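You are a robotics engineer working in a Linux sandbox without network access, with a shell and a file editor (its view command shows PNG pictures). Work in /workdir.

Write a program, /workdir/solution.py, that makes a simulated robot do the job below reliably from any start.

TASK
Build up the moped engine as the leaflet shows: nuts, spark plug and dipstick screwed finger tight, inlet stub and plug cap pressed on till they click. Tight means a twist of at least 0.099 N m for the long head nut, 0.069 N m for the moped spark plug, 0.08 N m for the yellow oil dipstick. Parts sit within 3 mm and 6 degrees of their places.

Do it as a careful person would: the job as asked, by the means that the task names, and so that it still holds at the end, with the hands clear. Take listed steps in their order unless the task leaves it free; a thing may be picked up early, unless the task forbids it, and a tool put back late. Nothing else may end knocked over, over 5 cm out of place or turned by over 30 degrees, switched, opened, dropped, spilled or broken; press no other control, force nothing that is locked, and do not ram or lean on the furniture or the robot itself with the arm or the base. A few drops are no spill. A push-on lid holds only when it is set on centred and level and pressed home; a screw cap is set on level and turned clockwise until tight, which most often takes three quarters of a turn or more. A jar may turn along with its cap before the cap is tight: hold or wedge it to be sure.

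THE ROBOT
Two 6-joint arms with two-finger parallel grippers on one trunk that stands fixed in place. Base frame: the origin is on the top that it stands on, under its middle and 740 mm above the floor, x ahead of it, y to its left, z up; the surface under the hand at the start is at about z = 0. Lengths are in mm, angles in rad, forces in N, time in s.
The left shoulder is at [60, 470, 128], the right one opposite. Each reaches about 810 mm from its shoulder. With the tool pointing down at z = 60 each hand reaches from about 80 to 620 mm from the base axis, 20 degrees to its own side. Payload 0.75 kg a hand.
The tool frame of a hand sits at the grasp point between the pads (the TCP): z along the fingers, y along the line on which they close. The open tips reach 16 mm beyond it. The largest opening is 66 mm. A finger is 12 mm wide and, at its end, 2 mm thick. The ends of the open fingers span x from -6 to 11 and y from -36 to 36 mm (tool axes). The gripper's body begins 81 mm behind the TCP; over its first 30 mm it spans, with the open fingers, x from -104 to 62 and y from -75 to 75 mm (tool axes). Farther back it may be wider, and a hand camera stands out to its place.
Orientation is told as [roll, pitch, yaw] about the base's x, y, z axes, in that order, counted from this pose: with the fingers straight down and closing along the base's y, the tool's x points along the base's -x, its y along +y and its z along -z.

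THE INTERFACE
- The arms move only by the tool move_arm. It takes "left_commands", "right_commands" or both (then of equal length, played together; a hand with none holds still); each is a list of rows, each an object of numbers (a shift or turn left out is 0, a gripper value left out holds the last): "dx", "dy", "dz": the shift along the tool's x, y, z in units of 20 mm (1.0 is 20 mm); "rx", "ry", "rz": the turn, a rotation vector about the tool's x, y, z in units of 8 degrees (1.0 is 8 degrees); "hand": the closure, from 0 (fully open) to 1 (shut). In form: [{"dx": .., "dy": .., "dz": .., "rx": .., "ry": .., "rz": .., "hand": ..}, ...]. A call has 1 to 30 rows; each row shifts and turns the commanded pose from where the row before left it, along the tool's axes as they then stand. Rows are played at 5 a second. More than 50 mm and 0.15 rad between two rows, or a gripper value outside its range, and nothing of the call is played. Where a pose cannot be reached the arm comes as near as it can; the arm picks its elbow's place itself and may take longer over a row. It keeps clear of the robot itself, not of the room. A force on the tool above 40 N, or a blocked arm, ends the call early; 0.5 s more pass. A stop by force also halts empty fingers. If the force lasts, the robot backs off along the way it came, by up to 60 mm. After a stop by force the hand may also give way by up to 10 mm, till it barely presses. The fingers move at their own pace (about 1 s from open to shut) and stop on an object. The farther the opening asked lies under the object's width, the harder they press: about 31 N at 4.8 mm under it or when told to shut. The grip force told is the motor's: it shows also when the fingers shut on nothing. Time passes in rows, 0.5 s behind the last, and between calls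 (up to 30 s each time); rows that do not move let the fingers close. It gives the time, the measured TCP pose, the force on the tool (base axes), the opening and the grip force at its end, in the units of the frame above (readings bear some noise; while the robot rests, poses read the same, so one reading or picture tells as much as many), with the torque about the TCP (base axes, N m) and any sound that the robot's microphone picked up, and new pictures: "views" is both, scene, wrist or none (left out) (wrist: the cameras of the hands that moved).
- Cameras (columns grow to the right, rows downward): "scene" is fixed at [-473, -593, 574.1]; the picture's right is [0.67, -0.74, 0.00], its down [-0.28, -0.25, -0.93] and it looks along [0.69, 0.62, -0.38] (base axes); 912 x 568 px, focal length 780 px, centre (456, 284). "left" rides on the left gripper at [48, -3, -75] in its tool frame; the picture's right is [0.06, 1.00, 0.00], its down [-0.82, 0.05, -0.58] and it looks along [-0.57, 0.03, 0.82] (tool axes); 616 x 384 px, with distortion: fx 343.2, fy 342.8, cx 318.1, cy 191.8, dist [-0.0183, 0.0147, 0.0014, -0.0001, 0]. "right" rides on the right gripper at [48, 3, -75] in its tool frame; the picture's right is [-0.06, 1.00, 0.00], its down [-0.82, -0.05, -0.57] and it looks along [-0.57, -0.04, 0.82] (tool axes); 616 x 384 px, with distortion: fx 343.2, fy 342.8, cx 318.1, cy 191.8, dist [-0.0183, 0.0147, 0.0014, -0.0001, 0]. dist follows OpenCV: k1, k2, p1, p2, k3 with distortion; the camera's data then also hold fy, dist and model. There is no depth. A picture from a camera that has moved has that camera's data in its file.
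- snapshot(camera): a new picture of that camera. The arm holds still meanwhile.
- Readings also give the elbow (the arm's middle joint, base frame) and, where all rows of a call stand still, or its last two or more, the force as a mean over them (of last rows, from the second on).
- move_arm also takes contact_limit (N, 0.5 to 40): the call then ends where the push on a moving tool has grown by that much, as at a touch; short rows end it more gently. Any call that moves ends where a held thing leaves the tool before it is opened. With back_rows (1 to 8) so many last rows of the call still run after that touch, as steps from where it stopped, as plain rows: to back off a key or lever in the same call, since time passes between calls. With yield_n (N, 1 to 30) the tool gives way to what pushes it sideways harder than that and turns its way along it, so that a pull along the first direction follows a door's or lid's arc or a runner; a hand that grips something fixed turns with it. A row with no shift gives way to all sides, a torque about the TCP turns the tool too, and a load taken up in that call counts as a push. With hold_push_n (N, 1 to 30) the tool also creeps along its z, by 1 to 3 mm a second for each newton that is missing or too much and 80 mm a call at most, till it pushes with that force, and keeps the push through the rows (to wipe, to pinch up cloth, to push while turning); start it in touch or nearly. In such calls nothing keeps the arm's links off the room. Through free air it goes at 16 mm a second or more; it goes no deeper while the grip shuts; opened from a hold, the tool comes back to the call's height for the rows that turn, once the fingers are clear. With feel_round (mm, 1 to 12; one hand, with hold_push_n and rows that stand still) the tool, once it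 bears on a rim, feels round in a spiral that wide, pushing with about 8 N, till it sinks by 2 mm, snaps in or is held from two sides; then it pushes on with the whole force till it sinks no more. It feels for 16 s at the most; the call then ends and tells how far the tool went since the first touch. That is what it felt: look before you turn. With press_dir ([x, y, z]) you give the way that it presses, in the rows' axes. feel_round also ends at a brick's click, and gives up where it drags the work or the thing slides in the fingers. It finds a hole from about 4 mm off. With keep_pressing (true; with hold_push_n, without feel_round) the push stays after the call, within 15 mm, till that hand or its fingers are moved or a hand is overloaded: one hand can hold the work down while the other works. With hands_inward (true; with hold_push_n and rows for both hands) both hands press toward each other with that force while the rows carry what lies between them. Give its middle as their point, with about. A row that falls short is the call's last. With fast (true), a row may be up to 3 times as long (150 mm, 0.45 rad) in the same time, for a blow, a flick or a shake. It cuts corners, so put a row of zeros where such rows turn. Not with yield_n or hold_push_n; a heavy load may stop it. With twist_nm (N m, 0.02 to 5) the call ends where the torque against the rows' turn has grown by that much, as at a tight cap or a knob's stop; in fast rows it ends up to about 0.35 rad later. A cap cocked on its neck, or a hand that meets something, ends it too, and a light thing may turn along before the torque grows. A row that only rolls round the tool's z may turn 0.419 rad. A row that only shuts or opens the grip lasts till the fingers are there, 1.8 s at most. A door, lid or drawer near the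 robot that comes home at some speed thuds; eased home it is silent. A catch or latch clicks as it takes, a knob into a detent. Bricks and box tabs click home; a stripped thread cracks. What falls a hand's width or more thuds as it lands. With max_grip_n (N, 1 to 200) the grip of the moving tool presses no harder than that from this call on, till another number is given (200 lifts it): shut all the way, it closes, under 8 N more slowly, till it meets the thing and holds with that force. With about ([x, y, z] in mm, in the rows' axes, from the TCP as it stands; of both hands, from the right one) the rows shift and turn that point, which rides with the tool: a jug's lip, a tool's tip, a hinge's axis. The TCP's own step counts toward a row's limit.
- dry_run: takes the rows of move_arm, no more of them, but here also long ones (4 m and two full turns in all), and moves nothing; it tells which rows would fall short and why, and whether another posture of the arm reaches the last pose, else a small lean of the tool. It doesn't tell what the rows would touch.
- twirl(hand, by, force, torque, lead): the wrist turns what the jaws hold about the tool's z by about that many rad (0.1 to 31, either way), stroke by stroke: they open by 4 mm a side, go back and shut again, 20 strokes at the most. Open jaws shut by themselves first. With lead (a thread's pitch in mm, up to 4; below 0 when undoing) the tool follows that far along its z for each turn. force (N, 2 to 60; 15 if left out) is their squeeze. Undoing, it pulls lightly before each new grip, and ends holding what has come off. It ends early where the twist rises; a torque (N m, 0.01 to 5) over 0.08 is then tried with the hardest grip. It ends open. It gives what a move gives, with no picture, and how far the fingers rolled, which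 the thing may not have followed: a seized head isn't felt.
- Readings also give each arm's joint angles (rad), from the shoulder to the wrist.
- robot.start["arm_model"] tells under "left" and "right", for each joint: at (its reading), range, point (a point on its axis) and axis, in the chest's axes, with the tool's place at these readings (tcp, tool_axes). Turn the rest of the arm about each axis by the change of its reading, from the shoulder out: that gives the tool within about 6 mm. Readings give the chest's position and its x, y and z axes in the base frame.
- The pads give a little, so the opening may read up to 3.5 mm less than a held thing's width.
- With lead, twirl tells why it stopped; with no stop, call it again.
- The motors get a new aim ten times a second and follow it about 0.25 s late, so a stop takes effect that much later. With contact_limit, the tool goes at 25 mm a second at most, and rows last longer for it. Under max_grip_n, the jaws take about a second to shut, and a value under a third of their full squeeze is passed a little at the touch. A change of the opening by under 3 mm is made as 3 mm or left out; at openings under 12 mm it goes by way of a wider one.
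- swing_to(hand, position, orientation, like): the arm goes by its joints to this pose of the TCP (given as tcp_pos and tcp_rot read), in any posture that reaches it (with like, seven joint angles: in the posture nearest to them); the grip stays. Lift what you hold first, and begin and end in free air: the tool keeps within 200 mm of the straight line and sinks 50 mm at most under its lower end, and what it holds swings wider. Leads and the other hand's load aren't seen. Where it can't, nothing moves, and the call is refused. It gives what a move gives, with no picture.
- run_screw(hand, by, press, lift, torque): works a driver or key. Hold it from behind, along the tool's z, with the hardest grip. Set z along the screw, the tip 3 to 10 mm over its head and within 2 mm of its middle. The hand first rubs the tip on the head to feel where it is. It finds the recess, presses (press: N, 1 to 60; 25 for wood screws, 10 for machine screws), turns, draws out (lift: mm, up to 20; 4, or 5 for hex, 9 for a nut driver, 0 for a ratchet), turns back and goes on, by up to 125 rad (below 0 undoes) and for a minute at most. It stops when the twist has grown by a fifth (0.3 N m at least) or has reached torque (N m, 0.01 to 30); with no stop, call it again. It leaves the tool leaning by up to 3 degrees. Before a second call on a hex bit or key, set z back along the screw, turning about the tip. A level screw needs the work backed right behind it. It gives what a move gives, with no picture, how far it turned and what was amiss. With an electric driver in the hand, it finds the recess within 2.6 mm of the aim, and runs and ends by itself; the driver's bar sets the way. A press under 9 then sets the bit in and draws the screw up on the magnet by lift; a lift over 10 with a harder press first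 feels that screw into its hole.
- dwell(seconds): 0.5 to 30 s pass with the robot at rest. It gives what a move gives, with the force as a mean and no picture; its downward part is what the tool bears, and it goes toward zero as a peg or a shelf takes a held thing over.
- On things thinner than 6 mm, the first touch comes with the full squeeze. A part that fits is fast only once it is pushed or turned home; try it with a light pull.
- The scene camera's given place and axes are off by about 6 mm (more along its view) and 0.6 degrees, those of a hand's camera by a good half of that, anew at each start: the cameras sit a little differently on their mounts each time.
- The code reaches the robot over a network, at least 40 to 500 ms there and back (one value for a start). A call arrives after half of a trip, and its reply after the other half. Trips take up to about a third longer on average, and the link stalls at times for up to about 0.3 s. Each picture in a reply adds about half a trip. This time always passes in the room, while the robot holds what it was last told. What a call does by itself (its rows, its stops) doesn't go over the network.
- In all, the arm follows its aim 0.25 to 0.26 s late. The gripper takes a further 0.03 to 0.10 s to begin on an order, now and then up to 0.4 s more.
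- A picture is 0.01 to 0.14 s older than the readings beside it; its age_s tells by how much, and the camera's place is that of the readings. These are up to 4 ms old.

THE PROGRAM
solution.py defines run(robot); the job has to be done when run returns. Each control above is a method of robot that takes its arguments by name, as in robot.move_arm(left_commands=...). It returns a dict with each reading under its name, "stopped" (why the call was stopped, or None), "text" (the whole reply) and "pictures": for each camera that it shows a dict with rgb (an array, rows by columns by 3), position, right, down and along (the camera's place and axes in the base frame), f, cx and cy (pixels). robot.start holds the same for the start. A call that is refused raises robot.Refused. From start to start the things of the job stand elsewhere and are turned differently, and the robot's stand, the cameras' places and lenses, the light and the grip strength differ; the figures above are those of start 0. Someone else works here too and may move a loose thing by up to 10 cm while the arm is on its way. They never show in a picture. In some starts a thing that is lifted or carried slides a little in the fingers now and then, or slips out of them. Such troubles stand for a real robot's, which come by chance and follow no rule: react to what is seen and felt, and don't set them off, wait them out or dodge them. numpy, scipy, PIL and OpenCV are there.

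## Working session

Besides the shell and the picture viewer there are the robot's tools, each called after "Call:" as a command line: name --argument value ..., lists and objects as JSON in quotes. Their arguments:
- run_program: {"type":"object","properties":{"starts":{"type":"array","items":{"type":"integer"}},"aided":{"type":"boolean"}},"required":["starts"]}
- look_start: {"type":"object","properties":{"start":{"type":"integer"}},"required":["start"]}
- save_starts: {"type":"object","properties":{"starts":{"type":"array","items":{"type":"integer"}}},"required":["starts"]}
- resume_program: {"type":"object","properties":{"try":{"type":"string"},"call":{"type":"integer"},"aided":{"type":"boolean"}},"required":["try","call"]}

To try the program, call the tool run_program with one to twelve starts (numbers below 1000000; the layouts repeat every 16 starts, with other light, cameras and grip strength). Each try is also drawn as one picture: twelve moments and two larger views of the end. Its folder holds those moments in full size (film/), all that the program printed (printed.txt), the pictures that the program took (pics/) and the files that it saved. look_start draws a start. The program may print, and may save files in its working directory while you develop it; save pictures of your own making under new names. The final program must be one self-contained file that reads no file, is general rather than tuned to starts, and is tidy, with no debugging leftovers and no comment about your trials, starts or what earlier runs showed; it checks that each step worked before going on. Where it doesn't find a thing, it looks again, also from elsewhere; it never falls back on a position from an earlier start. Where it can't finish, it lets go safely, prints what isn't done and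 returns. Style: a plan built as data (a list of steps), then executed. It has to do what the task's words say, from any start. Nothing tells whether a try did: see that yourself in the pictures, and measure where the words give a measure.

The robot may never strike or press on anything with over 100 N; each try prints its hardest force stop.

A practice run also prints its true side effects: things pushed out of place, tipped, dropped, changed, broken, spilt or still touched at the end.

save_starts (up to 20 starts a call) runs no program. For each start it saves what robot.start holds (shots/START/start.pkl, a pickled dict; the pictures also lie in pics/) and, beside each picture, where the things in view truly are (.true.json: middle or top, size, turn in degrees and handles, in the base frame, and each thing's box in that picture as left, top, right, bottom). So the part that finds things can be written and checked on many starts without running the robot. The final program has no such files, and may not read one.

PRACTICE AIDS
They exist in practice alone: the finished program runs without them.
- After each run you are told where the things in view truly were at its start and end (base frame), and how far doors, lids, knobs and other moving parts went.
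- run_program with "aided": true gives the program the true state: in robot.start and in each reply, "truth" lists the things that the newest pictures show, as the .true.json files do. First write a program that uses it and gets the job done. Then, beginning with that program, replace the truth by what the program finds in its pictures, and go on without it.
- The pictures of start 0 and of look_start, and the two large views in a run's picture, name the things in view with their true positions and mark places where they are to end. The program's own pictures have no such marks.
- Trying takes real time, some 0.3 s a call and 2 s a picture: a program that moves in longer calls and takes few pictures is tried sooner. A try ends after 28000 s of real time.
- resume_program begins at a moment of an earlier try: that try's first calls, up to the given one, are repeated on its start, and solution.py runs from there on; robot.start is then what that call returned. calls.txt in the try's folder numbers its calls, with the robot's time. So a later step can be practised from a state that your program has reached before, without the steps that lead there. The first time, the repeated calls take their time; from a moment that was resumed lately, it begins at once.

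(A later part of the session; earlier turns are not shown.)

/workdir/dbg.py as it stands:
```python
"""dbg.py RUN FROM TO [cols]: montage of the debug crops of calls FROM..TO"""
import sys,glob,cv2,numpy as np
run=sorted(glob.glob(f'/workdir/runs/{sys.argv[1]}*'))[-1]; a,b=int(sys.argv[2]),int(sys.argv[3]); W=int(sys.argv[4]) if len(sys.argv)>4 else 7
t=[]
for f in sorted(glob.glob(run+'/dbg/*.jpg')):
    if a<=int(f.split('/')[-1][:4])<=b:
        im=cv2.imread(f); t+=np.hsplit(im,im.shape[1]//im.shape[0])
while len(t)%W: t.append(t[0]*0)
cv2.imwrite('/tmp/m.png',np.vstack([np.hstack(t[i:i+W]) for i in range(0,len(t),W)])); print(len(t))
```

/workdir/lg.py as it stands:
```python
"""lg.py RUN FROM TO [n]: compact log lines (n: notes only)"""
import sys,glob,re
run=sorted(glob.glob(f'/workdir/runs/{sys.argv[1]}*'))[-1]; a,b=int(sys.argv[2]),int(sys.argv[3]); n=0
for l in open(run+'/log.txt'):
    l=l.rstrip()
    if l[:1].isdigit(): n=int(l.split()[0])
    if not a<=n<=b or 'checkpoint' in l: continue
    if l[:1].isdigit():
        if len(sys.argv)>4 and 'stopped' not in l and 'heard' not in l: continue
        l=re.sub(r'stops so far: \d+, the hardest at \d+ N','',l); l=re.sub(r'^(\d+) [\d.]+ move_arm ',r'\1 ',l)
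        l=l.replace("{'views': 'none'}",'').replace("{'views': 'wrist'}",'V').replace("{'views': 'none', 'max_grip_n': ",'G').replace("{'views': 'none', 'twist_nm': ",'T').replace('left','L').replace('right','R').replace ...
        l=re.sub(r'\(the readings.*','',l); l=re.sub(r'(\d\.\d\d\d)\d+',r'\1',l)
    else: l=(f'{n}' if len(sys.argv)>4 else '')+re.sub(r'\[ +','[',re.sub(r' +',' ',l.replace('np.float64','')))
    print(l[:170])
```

Call:
run_program --starts '[0,1,2,3,4,5,6,7]'

```text
start 0: the program ran to its end; ended at 2496 s after 717 calls; force stops 0; side effects: none; picture: runs/033_start0/film.png
truly, at the start (base frame, mm): green base gasket middle [313.0, 459.0, 25.0], turned -90.0 degrees; cylinder barrel middle [176.0, 232.0, 35.0], turned 179.0 degrees; copper head gasket middle [423.0, 459.0, 25.0], turned -90.0 degrees; cylinder head middle [344.0, 324.0, 18.0], turned -95.0 degrees; thick head washer middle [210.0, -96.0, 22.0], turned -91.0 degrees; thick head washer middle [210.0, -136.0, 22.0], turned -91.0 degrees; thick head washer middle [209.0, -176.0, 22.0], turned -91.0 degrees; thick head washer middle [208.0, -216.0, 22.0], turned -91.0 degrees; reed valve block middle [401.0, 47.0, 23.0], turned -178.0 degrees; long head nut middle [306.0, -243.0, 19.0], turned 69.0 degrees; long head nut middle [353.0, -60.0, 7.0], turned 41.0 degrees; long head nut middle [251.0, -60.0, 12.0], turned 89.0 degrees; long head nut middle [98.0, -100.0, 7.0], turned 29.0 degrees; black inlet stub middle [269.0, -316.0, 21.0], turned 55.0 degrees; yellow oil dipstick middle [473.0, -250.0, 14.0], turned -34.0 degrees; moped spark plug middle [365.0, -186.0, 64.0], turned -91.0 degrees
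truly, at the end (base frame, mm): cylinder barrel middle [305.0, 154.0, 137.0], turned 180.0 degrees; cylinder head middle [295.0, 155.0, 191.0], turned -91.0 degrees; thick head washer middle [182.0, -96.0, 8.0], turned -120.0 degrees; thick head washer middle [267.0, 127.0, 197.0], turned 53.0 degrees; reed valve block middle [295.0, 71.0, 89.0], turned -90.0 degrees; long head nut middle [306.0, -243.0, 19.0], turned 68.0 degrees; long head nut middle [353.0, -60.0, 7.0], turned 41.0 degrees; long head nut middle [251.0, -60.0, 12.0], turned 89.0 degrees; long head nut middle [98.0, -100.0, 7.0], turned 29.0 degrees; black inlet stub middle [295.0, 71.0, 112.0], turned -150.0 degrees; yellow oil dipstick middle [295.0, 9.0, 100.0], turned -40.0 degrees; moped spark plug middle [365.0, -186.0, 64.0], turned -91.0 degrees; red plug cap middle [282.0, -202.0, 21.0], turned 106.0 degrees; float chamber lid middle [237.0, -442.0, 32.0], turned -90.0 degrees; brass float middle [302.0, -395.0, 38.0], turned -90.0 degrees; jet needle middle [375.0, -383.0, 44.0], turned -90.0 degrees
block@56 stub@118 [130] Trouble: the dipstick slipped out of the fingers.
dipstick@235 gasket@261 barrel@280 gasket@300 head@319 washer@357 washer@396 [428] Trouble: the washer sits askew in the fingers.
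washer@465 [508] Trouble: the washer is not to be found.
[521] Trouble: the washer is not where it was.
[562] Trouble: the washer is not to be found.
[601] Trouble: the washer is not to be found.
[637] Trouble: the washer is not to be found.
[677] Trouble: the washer is not to be found.
[717] Trouble: the washer is not to be found.
GAVE UP the washer could not be mounted

start 1: the program ran to its end; ended at 3378 s after 1274 calls; force stops 0; side effects: none; picture: runs/033_start1/film.png
truly, at the start (base frame, mm): green base gasket middle [349.0, 432.0, 25.0], turned -84.0 degrees; cylinder barrel middle [150.0, 224.0, 35.0], turned 47.0 degrees; copper head gasket middle [458.0, 443.0, 25.0], turned -84.0 degrees; cylinder head middle [324.0, 265.0, 18.0], turned -65.0 degrees; thick head washer middle [225.0, -152.0, 22.0], turned -90.0 degrees; thick head washer middle [225.0, -192.0, 22.0], turned -90.0 degrees; thick head washer middle [225.0, -232.0, 22.0], turned -90.0 degrees; thick head washer middle [225.0, -272.0, 22.0], turned -90.0 degrees; reed valve block middle [134.0, -90.0, 23.0], turned 28.0 degrees; long head nut middle [146.0, 121.0, 7.0], turned 104.0 degrees; long head nut middle [125.0, 57.0, 7.0], turned 137.0 degrees; long head nut middle [315.0, -317.0, 19.0], turned 85.0 degrees; long head nut middle [154.0, -13.0, 7.0], turned -129.0 degrees; black inlet stub middle [172.0, -244.0, 16.0], turned -81.0 degrees; yellow oil dipstick middle [406.0, -79.0, 24.0], turned -9.0 degrees; moped spark plug middle [381.0, -240.0, 64.0], turned -90.0 degrees
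truly, at the end (base frame, mm): cylinder barrel middle [295.0, 115.0, 137.0], turned -90.0 degrees; cylinder head middle [295.0, 105.0, 191.0], turned -91.0 degrees; thick head washer middle [323.0, 77.0, 196.0], turned 174.0 degrees; thick head washer middle [323.0, 133.0, 196.0], turned -160.0 degrees; reed valve block middle [295.0, 21.0, 89.0], turned 90.0 degrees; long head nut middle [323.0, 133.0, 211.0], turned -11.0 degrees; long head nut middle [323.0, 77.0, 211.0], turned -9.0 degrees; long head nut middle [267.0, 77.0, 211.0], turned -19.0 degrees; long head nut middle [267.0, 133.0, 211.0], turned 1.0 degrees; black inlet stub middle [295.0, 21.0, 112.0], turned 120.0 degrees; yellow oil dipstick middle [295.0, -41.0, 100.0], turned -119.0 degrees; moped spark plug middle [295.0, 105.0, 211.0], turned -41.0 degrees; red plug cap middle [295.0, 105.0, 246.0], turned -119.0 degrees; jet needle middle [375.0, -433.0, 44.0], turned -90.0 degrees; brass float middle [302.0, -445.0, 38.0], turned -90.0 degrees; float chamber lid middle [237.0, -492.0, 32.0], turned -90.0 degrees
block@55 stub@89 dipstick@180 gasket@201 barrel@224 gasket@245 head@266 [298] Trouble: the washer sits askew in the fingers.
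[324] Trouble: the washer sits askew in the fingers.
[352] Trouble: the washer sits askew in the fingers.
washer@388 [420] Trouble: the washer sits askew in the fingers.
[447] Trouble: the washer sits askew in the fingers.
[475] Trouble: the washer sits askew in the fingers.
[499] Trouble: the washer sits askew in the fingers.
washer@532 washer@573 washer@611 nut@712 nut@820 [863] Trouble: the head nut sits askew in the fingers.
nut@956 nut@1092 plug@1207 cap@1273 ALL DONE

start 2: the program ran to its end; ended at 3934 s after 1492 calls; force stops 4, the hardest at 61 N; side effects: none; picture: runs/033_start2/film.png
truly, at the start (base frame, mm): green base gasket middle [275.0, 446.0, 25.0], turned -100.0 degrees; cylinder barrel middle [181.0, 291.0, 35.0], turned 173.0 degrees; copper head gasket middle [383.0, 427.0, 25.0], turned -100.0 degrees; cylinder head middle [330.0, 282.0, 18.0], turned -107.0 degrees; thick head washer middle [224.0, -176.0, 22.0], turned -89.0 degrees; thick head washer middle [224.0, -216.0, 22.0], turned -89.0 degrees; thick head washer middle [225.0, -256.0, 22.0], turned -89.0 degrees; thick head washer middle [226.0, -296.0, 22.0], turned -89.0 degrees; reed valve block middle [177.0, -167.0, 23.0], turned -6.0 degrees; long head nut middle [125.0, 147.0, 7.0], turned -165.0 degrees; long head nut middle [242.0, -330.0, 19.0], turned -9.0 degrees; long head nut middle [188.0, -350.0, 7.0], turned -155.0 degrees; long head nut middle [199.0, -102.0, 7.0], turned 118.0 degrees; black inlet stub middle [277.0, -157.0, 28.0], turned -177.0 degrees; yellow oil dipstick middle [341.0, -281.0, 26.0], turned 59.0 degrees; moped spark plug middle [381.0, -262.0, 64.0], turned -89.0 degrees
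truly, at the end (base frame, mm): cylinder barrel middle [305.0, 105.0, 137.0], turned 179.0 degrees; cylinder head middle [295.0, 105.0, 191.0], turned -90.0 degrees; thick head washer middle [323.0, 77.0, 196.0], turned 86.0 degrees; thick head washer middle [267.0, 133.0, 196.0], turned 80.0 degrees; thick head washer middle [323.0, 133.0, 196.0], turned -94.0 degrees; reed valve block middle [295.0, 21.0, 89.0], turned 90.0 degrees; long head nut middle [267.0, 77.0, 211.0], turned -152.0 degrees; long head nut middle [267.0, 133.0, 211.0], turned -57.0 degrees; long head nut middle [323.0, 133.0, 211.0], turned 52.0 degrees; long head nut middle [323.0, 77.0, 211.0], turned -7.0 degrees; black inlet stub middle [295.0, 21.0, 112.0], turned -127.0 degrees; yellow oil dipstick middle [295.0, -41.0, 100.0], turned 59.0 degrees; moped spark plug middle [295.0, 105.0, 211.0], turned -15.0 degrees; red plug cap middle [295.0, 105.0, 246.0], turned -89.0 degrees; jet needle middle [375.0, -433.0, 44.0], turned -90.0 degrees; brass float middle [302.0, -445.0, 38.0], turned -90.0 degrees
block@58 stub@90 dipstick@196 gasket@217 barrel@237 gasket@256 head@277 [310] Trouble: the washer sits askew in the fingers.
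[337] Trouble: the washer sits askew in the fingers.
[362] Trouble: the washer sits askew in the fingers.
washer@397 [428] Trouble: the washer sits askew in the fingers.
[457] Trouble: the washer sits askew in the fingers.
[487] Trouble: the washer sits askew in the fingers.
washer@524 [553] Trouble: the washer sits askew in the fingers.
[583] Trouble: the washer sits askew in the fingers.
[617] Trouble: the washer sits askew in the fingers.
[646] Trouble: the washer sits askew in the fingers.
[671] Trouble: the washer sits askew in the fingers.
[700] Trouble: the washer sits askew in the fingers.
washer@735 washer@772 [780] Trouble: the fingers missed the head nut.
nut@901 nut@1013 nut@1110 nut@1207 plug@1316 [1345] Trouble: the left hand finds no clear way.
[1374] Trouble: the right arm was stopped in row 6 (right hand): the force on the tool passed its limit at 61 N (the readings are from after the stop); the commanded pose is now the measured one.
[1393] Trouble: a pose is out of reach.
[1401] Trouble: the right arm was stopped in row 3 (right hand): the force on the tool passed its limit at 45 N (the readings are from after the stop); the commanded pose is now the measured one.
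[1407] Trouble: a pose is out of reach.
[1433] Trouble: a pose is out of reach.
cap@1490 ALL DONE

start 3: the program ran to its end; ended at 1601 s after 485 calls; force stops 0; side effects: none; picture: runs/033_start3/film.png
truly, at the start (base frame, mm): green base gasket middle [368.0, 383.0, 25.0], turned -112.0 degrees; cylinder barrel middle [128.0, 231.0, 35.0], turned -1.0 degrees; copper head gasket middle [470.0, 342.0, 25.0], turned -112.0 degrees; cylinder head middle [141.0, 85.0, 18.0], turned -77.0 degrees; thick head washer middle [225.0, -152.0, 22.0], turned -90.0 degrees; thick head washer middle [225.0, -192.0, 22.0], turned -90.0 degrees; thick head washer middle [225.0, -232.0, 22.0], turned -90.0 degrees; thick head washer middle [225.0, -272.0, 22.0], turned -90.0 degrees; reed valve block middle [397.0, 33.0, 23.0], turned -173.0 degrees; long head nut middle [319.0, -340.0, 19.0], turned -138.0 degrees; long head nut middle [158.0, -368.0, 7.0], turned 88.0 degrees; long head nut middle [219.0, -103.0, 7.0], turned -87.0 degrees; long head nut middle [126.0, -171.0, 7.0], turned -72.0 degrees; black inlet stub middle [336.0, -94.0, 16.0], turned 102.0 degrees; yellow oil dipstick middle [166.0, -122.0, 14.0], turned 125.0 degrees; moped spark plug middle [381.0, -240.0, 64.0], turned -90.0 degrees
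truly, at the end (base frame, mm): cylinder barrel middle [285.0, 105.0, 137.0], turned 0.0 degrees; copper head gasket middle [294.0, 102.0, 198.0], turned 180.0 degrees; cylinder head middle [141.0, 85.0, 18.0], turned -77.0 degrees; thick head washer middle [225.0, -152.0, 22.0], turned -90.0 degrees; thick head washer middle [225.0, -192.0, 22.0], turned -90.0 degrees; thick head washer middle [225.0, -232.0, 22.0], turned -90.0 degrees; thick head washer middle [225.0, -272.0, 22.0], turned -90.0 degrees; reed valve block middle [295.0, 21.0, 89.0], turned -90.0 degrees; long head nut middle [319.0, -340.0, 19.0], turned -138.0 degrees; long head nut middle [158.0, -368.0, 7.0], turned 88.0 degrees; long head nut middle [219.0, -103.0, 7.0], turned -87.0 degrees; long head nut middle [126.0, -171.0, 7.0], turned -72.0 degrees; black inlet stub middle [295.0, 21.0, 112.0], turned 104.0 degrees; yellow oil dipstick middle [295.0, -41.0, 100.0], turned 61.0 degrees; moped spark plug middle [381.0, -240.0, 64.0], turned -90.0 degrees; red plug cap middle [150.0, -70.0, 10.0], turned -76.0 degrees
block@58 stub@93 dipstick@190 gasket@216 [220] Trouble: the barrel is not where it was.
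barrel@242 [260] Trouble: the copper head gasket slipped out of the fingers.
[293] Trouble: the copper head gasket is not to be found.
[325] Trouble: the copper head gasket is not to be found.
[357] Trouble: the copper head gasket is not to be found.
[389] Trouble: the copper head gasket is not to be found.
[421] Trouble: the copper head gasket is not to be found.
[453] Trouble: the copper head gasket is not to be found.
[485] Trouble: the copper head gasket is not to be found.
GAVE UP the copper head gasket could not be mounted

start 4: the program ran to its end; ended at 3466 s after 1296 calls; force stops 0; side effects: none; picture: runs/033_start4/film.png
truly, at the start (base frame, mm): green base gasket middle [347.0, 415.0, 25.0], turned -86.0 degrees; cylinder barrel middle [126.0, 203.0, 35.0], turned 67.0 degrees; copper head gasket middle [456.0, 423.0, 25.0], turned -86.0 degrees; cylinder head middle [315.0, 279.0, 18.0], turned 15.0 degrees; thick head washer middle [225.0, -192.0, 22.0], turned -90.0 degrees; thick head washer middle [225.0, -232.0, 22.0], turned -90.0 degrees; thick head washer middle [225.0, -272.0, 22.0], turned -90.0 degrees; reed valve block middle [336.0, -260.0, 35.0], turned -2.0 degrees; long head nut middle [407.0, 10.0, 7.0], turned -137.0 degrees; long head nut middle [78.0, -170.0, 7.0], turned 64.0 degrees; long head nut middle [488.0, -300.0, 7.0], turned -16.0 degrees; long head nut middle [491.0, -205.0, 7.0], turned -39.0 degrees; yellow oil dipstick middle [309.0, -100.0, 14.0], turned 36.0 degrees; moped spark plug middle [381.0, -240.0, 64.0], turned -90.0 degrees; red plug cap middle [508.0, -245.0, 10.0], turned 36.0 degrees; engine parts board middle [305.0, -240.0, 21.0], turned -90.0 degrees
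truly, at the end (base frame, mm): cylinder barrel middle [295.0, 115.0, 137.0], turned -90.0 degrees; cylinder head middle [294.0, 105.0, 191.0], turned 90.0 degrees; thick head washer middle [323.0, 77.0, 196.0], turned 112.0 degrees; thick head washer middle [267.0, 77.0, 196.0], turned 157.0 degrees; long head nut middle [323.0, 133.0, 211.0], turned 3.0 degrees; long head nut middle [267.0, 133.0, 211.0], turned -64.0 degrees; long head nut middle [323.0, 77.0, 211.0], turned -70.0 degrees; long head nut middle [267.0, 77.0, 211.0], turned -36.0 degrees; yellow oil dipstick middle [295.0, -41.0, 100.0], turned 60.0 degrees; moped spark plug middle [294.0, 105.0, 211.0], turned -15.0 degrees; red plug cap middle [294.0, 105.0, 246.0], turned -111.0 degrees; jet needle middle [375.0, -433.0, 44.0], turned -90.0 degrees; brass float middle [302.0, -445.0, 38.0], turned -90.0 degrees; float chamber lid middle [237.0, -492.0, 32.0], turned -90.0 degrees; slide spring middle [375.0, -493.0, 35.0], turned -90.0 degrees; carburettor parts board middle [305.0, -495.0, 30.0], turned -90.0 degrees
block@85 [120] Trouble: the inlet stub does not sit on its seat.
stub@136 dipstick@247 gasket@268 barrel@289 gasket@310 head@331 [362] Trouble: the washer sits askew in the fingers.
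[387] Trouble: the washer sits askew in the fingers.
[411] Trouble: the washer sits askew in the fingers.
washer@443 [473] Trouble: the washer sits askew in the fingers.
[501] Trouble: the washer sits askew in the fingers.
[525] Trouble: the washer sits askew in the fingers.
washer@562 [592] Trouble: the washer sits askew in the fingers.
[619] Trouble: the washer sits askew in the fingers.
[645] Trouble: the washer sits askew in the fingers.
washer@681 washer@718 nut@819 nut@920 nut@1028 nut@1140 plug@1248 cap@1295 ALL DONE

start 5: the program ran to its end; ended at 2695 s after 1096 calls; force stops 0; side effects: none; picture: runs/033_start5/film.png
truly, at the start (base frame, mm): green base gasket middle [396.0, 409.0, 25.0], turned -56.0 degrees; cylinder barrel middle [146.0, 96.0, 35.0], turned 138.0 degrees; copper head gasket middle [487.0, 471.0, 25.0], turned -56.0 degrees; cylinder head middle [212.0, 332.0, 18.0], turned 9.0 degrees; thick head washer middle [229.0, -109.0, 22.0], turned -89.0 degrees; thick head washer middle [230.0, -149.0, 22.0], turned -89.0 degrees; thick head washer middle [230.0, -189.0, 22.0], turned -89.0 degrees; thick head washer middle [231.0, -229.0, 22.0], turned -89.0 degrees; reed valve block middle [330.0, -278.0, 35.0], turned 109.0 degrees; long head nut middle [399.0, 38.0, 7.0], turned 17.0 degrees; long head nut middle [348.0, -169.0, 19.0], turned -8.0 degrees; long head nut middle [371.0, -44.0, 7.0], turned -126.0 degrees; long head nut middle [217.0, -289.0, 19.0], turned 178.0 degrees; black inlet stub middle [210.0, -23.0, 20.0], turned -85.0 degrees; yellow oil dipstick middle [472.0, -270.0, 15.0], turned 138.0 degrees; moped spark plug middle [386.0, -194.0, 64.0], turned -89.0 degrees
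truly, at the end (base frame, mm): cylinder barrel middle [295.0, 165.0, 137.0], turned -90.0 degrees; cylinder head middle [296.0, 155.0, 191.0], turned 90.0 degrees; thick head washer middle [323.0, 127.0, 196.0], turned -94.0 degrees; thick head washer middle [323.0, 183.0, 196.0], turned -94.0 degrees; reed valve block middle [295.0, 71.0, 89.0], turned 90.0 degrees; long head nut middle [267.0, 127.0, 211.0], turned -78.0 degrees; long head nut middle [323.0, 183.0, 211.0], turned 4.0 degrees; long head nut middle [267.0, 183.0, 211.0], turned 1.0 degrees; long head nut middle [323.0, 127.0, 211.0], turned -14.0 degrees; black inlet stub middle [295.0, 71.0, 112.0], turned -42.0 degrees; yellow oil dipstick middle [295.0, 9.0, 100.0], turned 120.0 degrees; moped spark plug middle [296.0, 155.0, 211.0], turned -40.0 degrees; red plug cap middle [296.0, 155.0, 246.0], turned -48.0 degrees; jet needle middle [375.0, -383.0, 44.0], turned -90.0 degrees; brass float middle [302.0, -395.0, 38.0], turned -90.0 degrees; float chamber lid middle [237.0, -442.0, 32.0], turned -90.0 degrees
block@83 stub@131 [140] Trouble: the fingers missed the dipstick.
dipstick@229 gasket@251 barrel@273 gasket@294 head@311 washer@349 washer@388 [418] Trouble: the washer sits askew in the fingers.
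washer@450 washer@488 nut@599 nut@702 nut@802 nut@908 plug@1016 [1040] Trouble: the fingers missed the plug cap.
cap@1095 ALL DONE

start 6: the program ran to its end; ended at 2860 s after 1020 calls; force stops 0; side effects: none; picture: runs/033_start6/film.png
truly, at the start (base frame, mm): green base gasket middle [262.0, 397.0, 25.0], turned -86.0 degrees; cylinder barrel middle [69.0, 216.0, 35.0], turned -73.0 degrees; copper head gasket middle [371.0, 404.0, 25.0], turned -86.0 degrees; cylinder head middle [321.0, 259.0, 18.0], turned -104.0 degrees; thick head washer middle [222.0, -161.0, 22.0], turned -90.0 degrees; thick head washer middle [222.0, -201.0, 22.0], turned -90.0 degrees; thick head washer middle [222.0, -241.0, 22.0], turned -90.0 degrees; thick head washer middle [222.0, -281.0, 22.0], turned -90.0 degrees; reed valve block middle [136.0, -132.0, 23.0], turned -122.0 degrees; long head nut middle [265.0, -110.0, 7.0], turned -141.0 degrees; long head nut middle [316.0, -93.0, 7.0], turned -50.0 degrees; long head nut middle [480.0, -177.0, 7.0], turned -157.0 degrees; long head nut middle [465.0, -229.0, 7.0], turned -92.0 degrees; black inlet stub middle [358.0, -94.0, 16.0], turned -101.0 degrees; yellow oil dipstick middle [334.0, -348.0, 26.0], turned -91.0 degrees; moped spark plug middle [378.0, -249.0, 64.0], turned -90.0 degrees
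truly, at the end (base frame, mm): cylinder barrel middle [296.0, 115.0, 137.0], turned -91.0 degrees; cylinder head middle [295.0, 105.0, 191.0], turned -90.0 degrees; thick head washer middle [323.0, 77.0, 196.0], turned -95.0 degrees; thick head washer middle [267.0, 133.0, 196.0], turned -94.0 degrees; thick head washer middle [267.0, 77.0, 196.0], turned -95.0 degrees; reed valve block middle [295.0, 21.0, 89.0], turned -90.0 degrees; long head nut middle [267.0, 77.0, 211.0], turned -80.0 degrees; long head nut middle [267.0, 133.0, 211.0], turned -120.0 degrees; long head nut middle [323.0, 77.0, 211.0], turned -72.0 degrees; black inlet stub middle [295.0, 21.0, 112.0], turned -107.0 degrees; yellow oil dipstick middle [295.0, -41.0, 100.0], turned -94.0 degrees; moped spark plug middle [295.0, 105.0, 211.0], turned -60.0 degrees; red plug cap middle [295.0, 105.0, 246.0], turned -25.0 degrees; jet needle middle [375.0, -433.0, 44.0], turned -90.0 degrees; brass float middle [302.0, -445.0, 38.0], turned -90.0 degrees; float chamber lid middle [237.0, -492.0, 32.0], turned -90.0 degrees
block@57 stub@97 dipstick@202 gasket@230 barrel@254 gasket@278 head@299 washer@343 washer@383 washer@422 washer@462 nut@567 nut@665 nut@764 nut@863 plug@972 cap@1019 ALL DONE

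start 7: the program ran to its end; ended at 3493 s after 1153 calls; force stops 1, the hardest at 50 N; side effects: none; picture: runs/033_start7/film.png
truly, at the start (base frame, mm): green base gasket middle [208.0, 564.0, 25.0], turned -105.0 degrees; cylinder barrel middle [347.0, 392.0, 35.0], turned -7.0 degrees; copper head gasket middle [314.0, 536.0, 25.0], turned -105.0 degrees; cylinder head middle [169.0, 280.0, 18.0], turned 74.0 degrees; thick head washer middle [205.0, -61.0, 22.0], turned -89.0 degrees; thick head washer middle [206.0, -101.0, 22.0], turned -89.0 degrees; thick head washer middle [207.0, -141.0, 22.0], turned -89.0 degrees; thick head washer middle [207.0, -181.0, 22.0], turned -89.0 degrees; reed valve block middle [391.0, 144.0, 23.0], turned -51.0 degrees; long head nut middle [129.0, 61.0, 7.0], turned 43.0 degrees; long head nut middle [313.0, -171.0, 19.0], turned 20.0 degrees; long head nut middle [312.0, -132.0, 19.0], turned 114.0 degrees; long head nut middle [25.0, 122.0, 7.0], turned -130.0 degrees; black inlet stub middle [139.0, -247.0, 16.0], turned 110.0 degrees; yellow oil dipstick middle [421.0, -258.0, 14.0], turned 150.0 degrees; moped spark plug middle [363.0, -145.0, 64.0], turned -89.0 degrees
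truly, at the end (base frame, mm): cylinder barrel middle [295.0, 215.0, 137.0], turned -90.0 degrees; cylinder head middle [295.0, 205.0, 191.0], turned -90.0 degrees; thick head washer middle [267.0, 177.0, 196.0], turned 113.0 degrees; thick head washer middle [267.0, 233.0, 196.0], turned -50.0 degrees; reed valve block middle [295.0, 121.0, 89.0], turned -90.0 degrees; long head nut middle [323.0, 177.0, 211.0], turned -73.0 degrees; long head nut middle [267.0, 233.0, 211.0], turned -60.0 degrees; long head nut middle [267.0, 177.0, 211.0], turned -81.0 degrees; long head nut middle [20.0, 121.0, 7.0], turned -129.0 degrees; black inlet stub middle [295.0, 121.0, 112.0], turned 110.0 degrees; yellow oil dipstick middle [295.0, 59.0, 100.0], turned -61.0 degrees; moped spark plug middle [323.0, -186.0, 64.0], turned -72.0 degrees; red plug cap middle [130.0, -130.0, 10.0], turned -4.0 degrees; float chamber lid middle [238.0, -393.0, 32.0], turned -90.0 degrees; black carburettor top middle [291.0, -446.0, 32.0], turned -90.0 degrees; carburettor parts board middle [306.0, -396.0, 30.0], turned -90.0 degrees
block@57 stub@107 dipstick@196 gasket@218 barrel@242 gasket@261 head@282 washer@308 washer@349 [380] Trouble: the washer sits askew in the fingers.
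[403] Trouble: the washer sits askew in the fingers.
[429] Trouble: the washer sits askew in the fingers.
[456] Trouble: the washer sits askew in the fingers.
[482] Trouble: the washer sits askew in the fingers.
[492] Trouble: a pose is out of reach.
washer@518 washer@557 [608] Trouble: the head nut does not go in.
[635] Trouble: the head nut sits askew in the fingers.
[661] Trouble: the head nut sits askew in the fingers.
[686] Trouble: the head nut sits askew in the fingers.
[713] Trouble: the head nut sits askew in the fingers.
[739] Trouble: the head nut sits askew in the fingers.
nut@846 nut@952 nut@1071 [1082] Trouble: the fingers missed the head nut.
[1082] Trouble: a pose is out of reach.
[1123] Trouble: the right arm was stopped in row 17 (right hand): the force on the tool passed its limit at 50 N (the readings are from after the stop); the commanded pose is now the measured one.
[1144] Trouble: the right arm was stopped in row 13 (right hand): the arm was blocked (hand on something outside); the commanded pose is now the measured one.
[1153] Trouble: the right hand finds no clear way.
[1153] Trouble: the right hand finds no clear way.
[1153] Trouble: the right hand finds no clear way.
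[1153] Trouble: the right hand finds no clear way.
GAVE UP the head nut could not be mounted
```

```bash
cd /workdir && python3 lg.py 033_start0 261 280 n | cut -c1-170; python3 dbg.py 033_start0 262 280 6
```

```text
261 # fit best_fit moved [0.5 0.3 -0.9] [0.4 -0.3 -0.1] q0.61 n787
261 # fit best_fit moved [0.5 0.2 -4.4] [1.3 -0.9 -0.1] q0.63 n1061
261 # fit best_fit moved [0.4 0.1 -7.8] [1. -0.7 -0.2] q0.63 n1094
261 # sits True [-0.2 0.5 -0.7] False
261 # pick barrel [175. 231. 35.] ((-0.0), 'left', 'z', 52, 'd', 4, 'open', 34, 'tilt', 0) 0.0s
263 # sight barrel 2 101.12459991310695 True [175. 231. 35.] -> [165.5 241.8 35. ] axis [0. 0. 1.]
263 # pick barrel [165. 242. 35.] ((-0.0), 'left', 'z', 52, 'd', 4, 'open', 34, 'tilt', 0) 0.0s
269 # held moved [1. -0.6 -0.2] [-0.2 -0.6 -0.1] off plan [0.2 -0.6 -1.8] [-0.2 -0.8 -0.1] q0.58
271 # fit line_up moved [-0. 0. -0.1] [-0. 0.1 0. ] q0.64 n1040
272 # held moved [0.1 -0.1 -0.1] [-0. -0. 0.1] off plan [0.3 -0.6 -1.9] [-0.2 -0.8 -0. ] q0.62
274 # held moved [-0.1 0.1 0.1] [-0. -0. -0.1] off plan [0.2 -0.6 -1.8] [-0.2 -0.8 -0.1] q0.63
274 # entered [0.1 -0. -9.1]
280 # fit best_fit moved [0.2 -0.3 -0.9] [0.9 -0.4 -0.3] q0.66 n2730
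280 # fit best_fit moved [0.2 -0.3 -4.3] [0.9 -0.4 -0.3] q0.66 n2731
280 # fit best_fit moved [0.2 -0.3 -7.8] [0.9 -0.4 -0.3] q0.66 n2734
280 # sits True [0.4 0.3 -1. ] False
280 # pick copper head gasket [421. 458. 24.] ((-0.0), 'left', 'z', -3, 'd', 4, 'open', 66, 'tilt', 0) 0.0s
18
```

View /tmp/m.png

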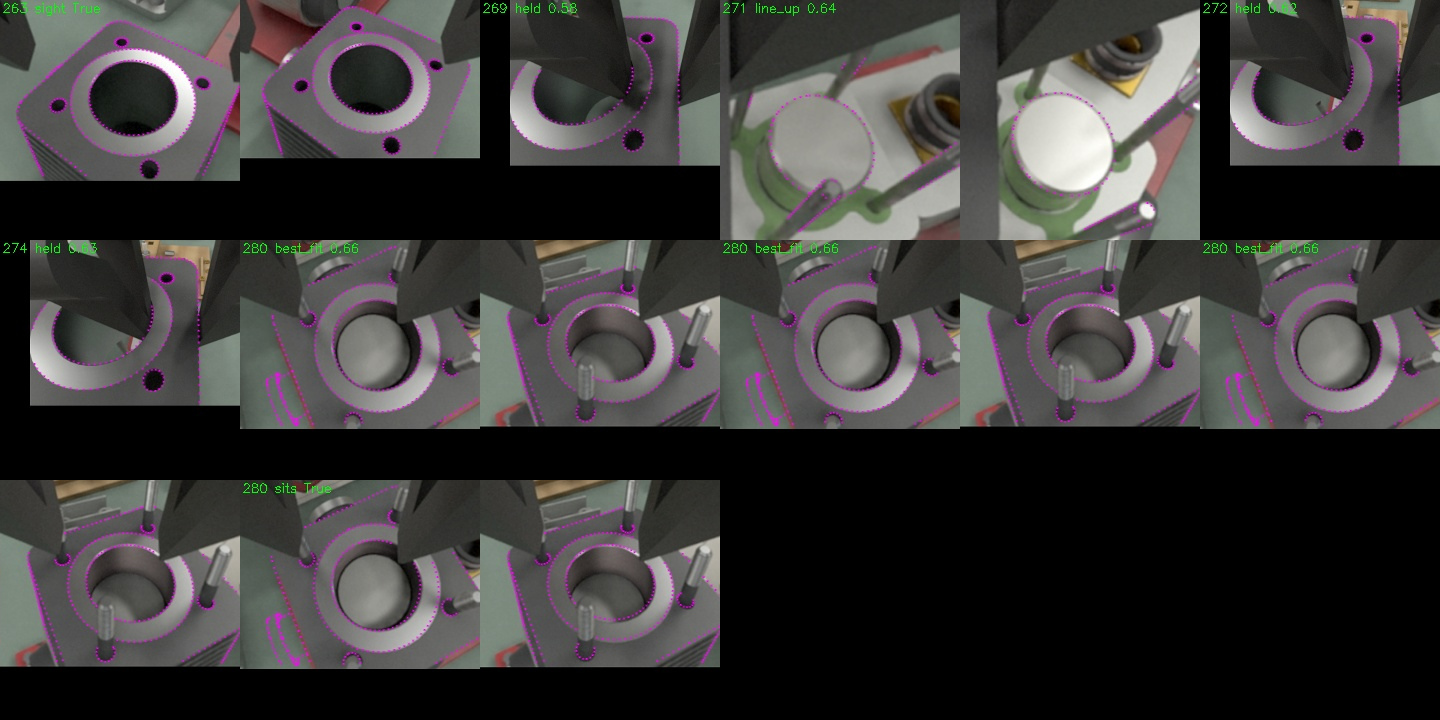

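```bash
cd /workdir && for s in 1 2 4 7; do echo "== $s"; python3 lg.py 033_start$s 270 520 n | grep -E "witness|Trouble|entered|sits True" | cut -c1-140 | sed 's/sees.*off plan//' | head -14; done; python3 lg.py 033_start1 283 300; python3 dbg.py 033_start1 288 324 8
```

```text
== 1
298 # witness [220, 282]  [-4.7 0.2 8. ] [-0.1 -18.3 -0. ] q0.61 ADOPTED
298 # Trouble: the washer sits askew in the fingers.
302 # witness [218, 220]  [0.2 0.4 4.1] [-0.1 -3.2 -0. ] q0.56 ADOPTED
324 # witness [217, 223]  [-5.5 0.2 7.5] [-0. -17.3 -0. ] q0.59 ADOPTED
324 # Trouble: the washer sits askew in the fingers.
329 # witness [221, 220]  [-4.8 0.3 8.5] [0.1 -18.3 0. ] q0.51
352 # witness [215, 275]  [-3.8 0.2 3.6] [0. -13.9 -0. ] q0.55 ADOPTED
352 # Trouble: the washer sits askew in the fingers.
356 # witness [219, 221]  [-5.4 0.2 3.3] [-0.1 -13.7 -0. ] q0.58
362 # witness [219, 222]  [-6.3 0.5 -1.2] [0.1 -24.3 -0. ] q0.43 ADOPTED
380 # witness [221, 282]  [-1.5 0.1 3.3] [-0. -0.1 0. ] q0.51
382 # entered [0.5 -0.1 -7.7]
388 # sits True [0.7 0.3 -0.8] False
420 # witness [219, 280]  [-5.1 0. 4.1] [0.1 -15.2 0. ] q0.62 ADOPTED
== 2
271 # entered [0.6 1.1 -6.1]
277 # sits True [0.4 0.4 -0.4] False
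310 # witness [215, 220]  [-3.4 0.6 7. ] [0. -18.3 -0. ] q0.60 ADOPTED
310 # Trouble: the washer sits askew in the fingers.
314 # witness [218, 219]  [-1.6 0.9 7. ] [-0. -17. 0.] q0.57
337 # witness [222, 218]  [1. 0.8 8.2] [0. -16.9 0. ] q0.58 ADOPTED
337 # Trouble: the washer sits askew in the fingers.
341 # witness [218, 220]  [-0.9 0.6 7.2] [0.1 -17.7 0. ] q0.65
362 # witness [217, 220]  [-3.2 0.7 7.1] [-0.1 -17.6 -0. ] q0.63 ADOPTED
362 # Trouble: the washer sits askew in the fingers.
366 # witness [217, 220]  [-2.3 0.9 8.1] [0. -17.8 0. ] q0.47
386 # witness [218, 219]  [0.6 0.6 3.1] [-0.1 -1.4 -0. ] q0.60
390 # entered [0.3 -0.4 -9. ]
397 # sits True [-0.4 -0.5 1. ] False
== 4
283 # entered [-0.6 -0.9 -9.9]
289 # sits True [0.5 -1.2 -1.1] False
304 # entered [0.3 -0.2 -7.1]
310 # sits True [0.2 -0.1 -1.2] False
325 # entered [0.3 -0.7 -8.8]
331 # sits True [-0.8 -0.7 -0.9] False
362 # witness [217, 222]  [-2.7 -1. 6.8] [-0.1 -17.7 -0. ] q0.66 ADOPTED
362 # Trouble: the washer sits askew in the fingers.
367 # witness [219, 223]  [-0.9 -0.5 6.6] [-0.2 -17.4 -0. ] q0.58
387 # witness [217, 220]  [-3.5 -0.8 6.7] [-0.1 -16.7 -0. ] q0.66 ADOPTED
387 # Trouble: the washer sits askew in the fingers.
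391 # witness [218, 218]  [-0.9 -0.9 2.4] [-0.1 -5.5 -0. ] q0.54 ADOPTED
411 # witness [216, 218]  [-4.6 -0.8 3.1] [-0.2 -15.4 -0. ] q0.66 ADOPTED
411 # Trouble: the washer sits askew in the fingers.
== 7
276 # entered [-0.6 -0.4 -8.5]
282 # sits True [-0.4 -0. -1.2] False
297 # witness [221, 223]  [1.2 0.2 -0.2] [-0. 0.4 0. ] q0.52
302 # entered [-0. 0.3 -6.8]
308 # sits True [0.2 -0.2 -1.1] False
338 # witness [221, 283]  [2.1 0.2 2.6] [-0.1 -0.1 0. ] q0.51
343 # entered [-0.1 -0.4 -8.3]
349 # sits True [-0.1 -0.2 -0.3] False
380 # witness [220, 221]  [-3.2 0.4 4.1] [0. -26.2 0. ] q0.57 ADOPTED
380 # Trouble: the washer sits askew in the fingers.
384 # witness [220, 222]  [-1. 0.8 4.9] [-0. -25.4 0. ] q0.45
403 # witness [217, 219]  [-3.6 0.6 3.8] [-0. -26.5 0. ] q0.58 ADOPTED
403 # Trouble: the washer sits askew in the fingers.
407 # witness [222, 222]  [-5.6 1.7 2.3] [-0.1 -24.6 -0. ] q0.47
283 L 23 V [91.7 -98.6 74.3] [-0.3 -0.5 0.6] [0.05 0.02 -0.04] 39.8 0.1
 # sight washer 2 33.53287759199674 True [116. -94. 5.] -> [116.1 -95.3 1.5] axis [0. 0. 1.]
 # pick washer [116. -95. 1.] ((-2.7), 'left', 'z', -3, 'd', 4, 'open', 29, 'tilt', 0) 0.0s
284 L 2 G200} [92.1 -97.5 74.3] [-0.1 4.3 -0.4] [-0.03 0.01 -0.02] 28.8 0.0
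285 L 11 V [111.1 -108.1 51.7] [-0.6 6.8 -1.3] [-0.04 -0.04 0.01] 28.8 0.0
286 L 3  [107.4 -106.4 31.5] [0.3 -1.3 1.2] [-0.01 0.02 -0.01] 28.8 0.0
287 L 2  [108.7 -104.6 29.9] [-0.7 6.4 0.4] [0.0 0.01 -0.02] 28.8 0.1
288 L 2  [109.1 -108.3 31.6] [-0.6 3.1 0.2] [0.01 -0.03 -0.03] 28.8 0.2
289 L 3  [108.2 -107.2 20.9] [-0.9 4.6 3.7] [0.02 -0.05 0.02] 28.8 0.0
290 L 2 G200} [110.6 -107.1 20.9] [-0.8 5.5 2.5] [0.03 -0.01 0.0] 16.0 29.2
291 L 7 V [111.2 -105.3 48.3] [-0.3 -1.2 -1.7] [-0.02 0.04 -0.03] 16.0 29.0
 # held moved [-1.4 0.1 0.2] [0. 0.3 -0. ] off plan [-0.5 0.1 3.2] [0. 0.2 -0. ] q0.60
292 L 22 V [318.2 57.1 260.3] [3.8 -5.1 2.4] [0.03 0.04 0.0] 16.0 29.2
293 L 11 V [274.2 59.8 277.2] [2.3 -5.8 1.9] [0.01 0.03 -0.02] 16.0 29.6
294 L 11 V [356.9 88.4 262.4] [-4.1 4.2 -3.3] [0.02 -0.03 0.02] 16.0 28.8
 # fit line_up moved [-0.2 -0.8 0.2] [0. -0. -0.] q0.49 n218
295 L 8 V [318.8 69.0 236.4] [3.2 -5.0 1.2] [0.04 0.05 -0.04] 16.0 29.4
 # held moved [0.2 -0. -0.2] [0. -0.4 0. ] off plan [-0.3 0.1 3. ] [0. -0.2 0. ] q0.66
296 R 19 V [268.9 -37.9 240.8] [-1.4 -3.6 -1.3] [-0.03 0.02 -0.07] 26.9 0.0
297 R 21 V [418.6 -86.5 254.9] [-4.4 -2.6 -2.1] [0.04 0.0 -0.05] 26.9 0.0
 # held moved [-3.4 0.2 5.7] [-0.1 -18.2 -0. ] off plan [-3.7 0.4 8.7] [-0.1 -18.4 -0. ] q0.56
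298 R 27  [267.8 -415.2 295.7] [2.4 0.1 1.7] [0.03 -0.04 0.04] 26.9 0.1
 # witness [220, 282] sees [-4.4 0.1 5. ] [-0.1 -18.1 -0. ] off plan [-4.7 0.2 8. ] [-0.1 -18.3 -0. ] q0.61 ADOPTED
 # enter TROUBLE the washer sits askew in the fingers
 # Trouble: the washer sits askew in the fingers.
299 snapshot {'camera': 'L'}
 # held moved [0. -0. 0.] [-0. 0. 0.] off plan [-3.6 0.3 8.7] [-0.1 -18.3 -0. ] q0.56
300 R 19 V [265.1 -34.1 234.8] [-0.8 -4.0 -1.1] [0.08 0.05 -0.02] 26.9 0.0
24
```

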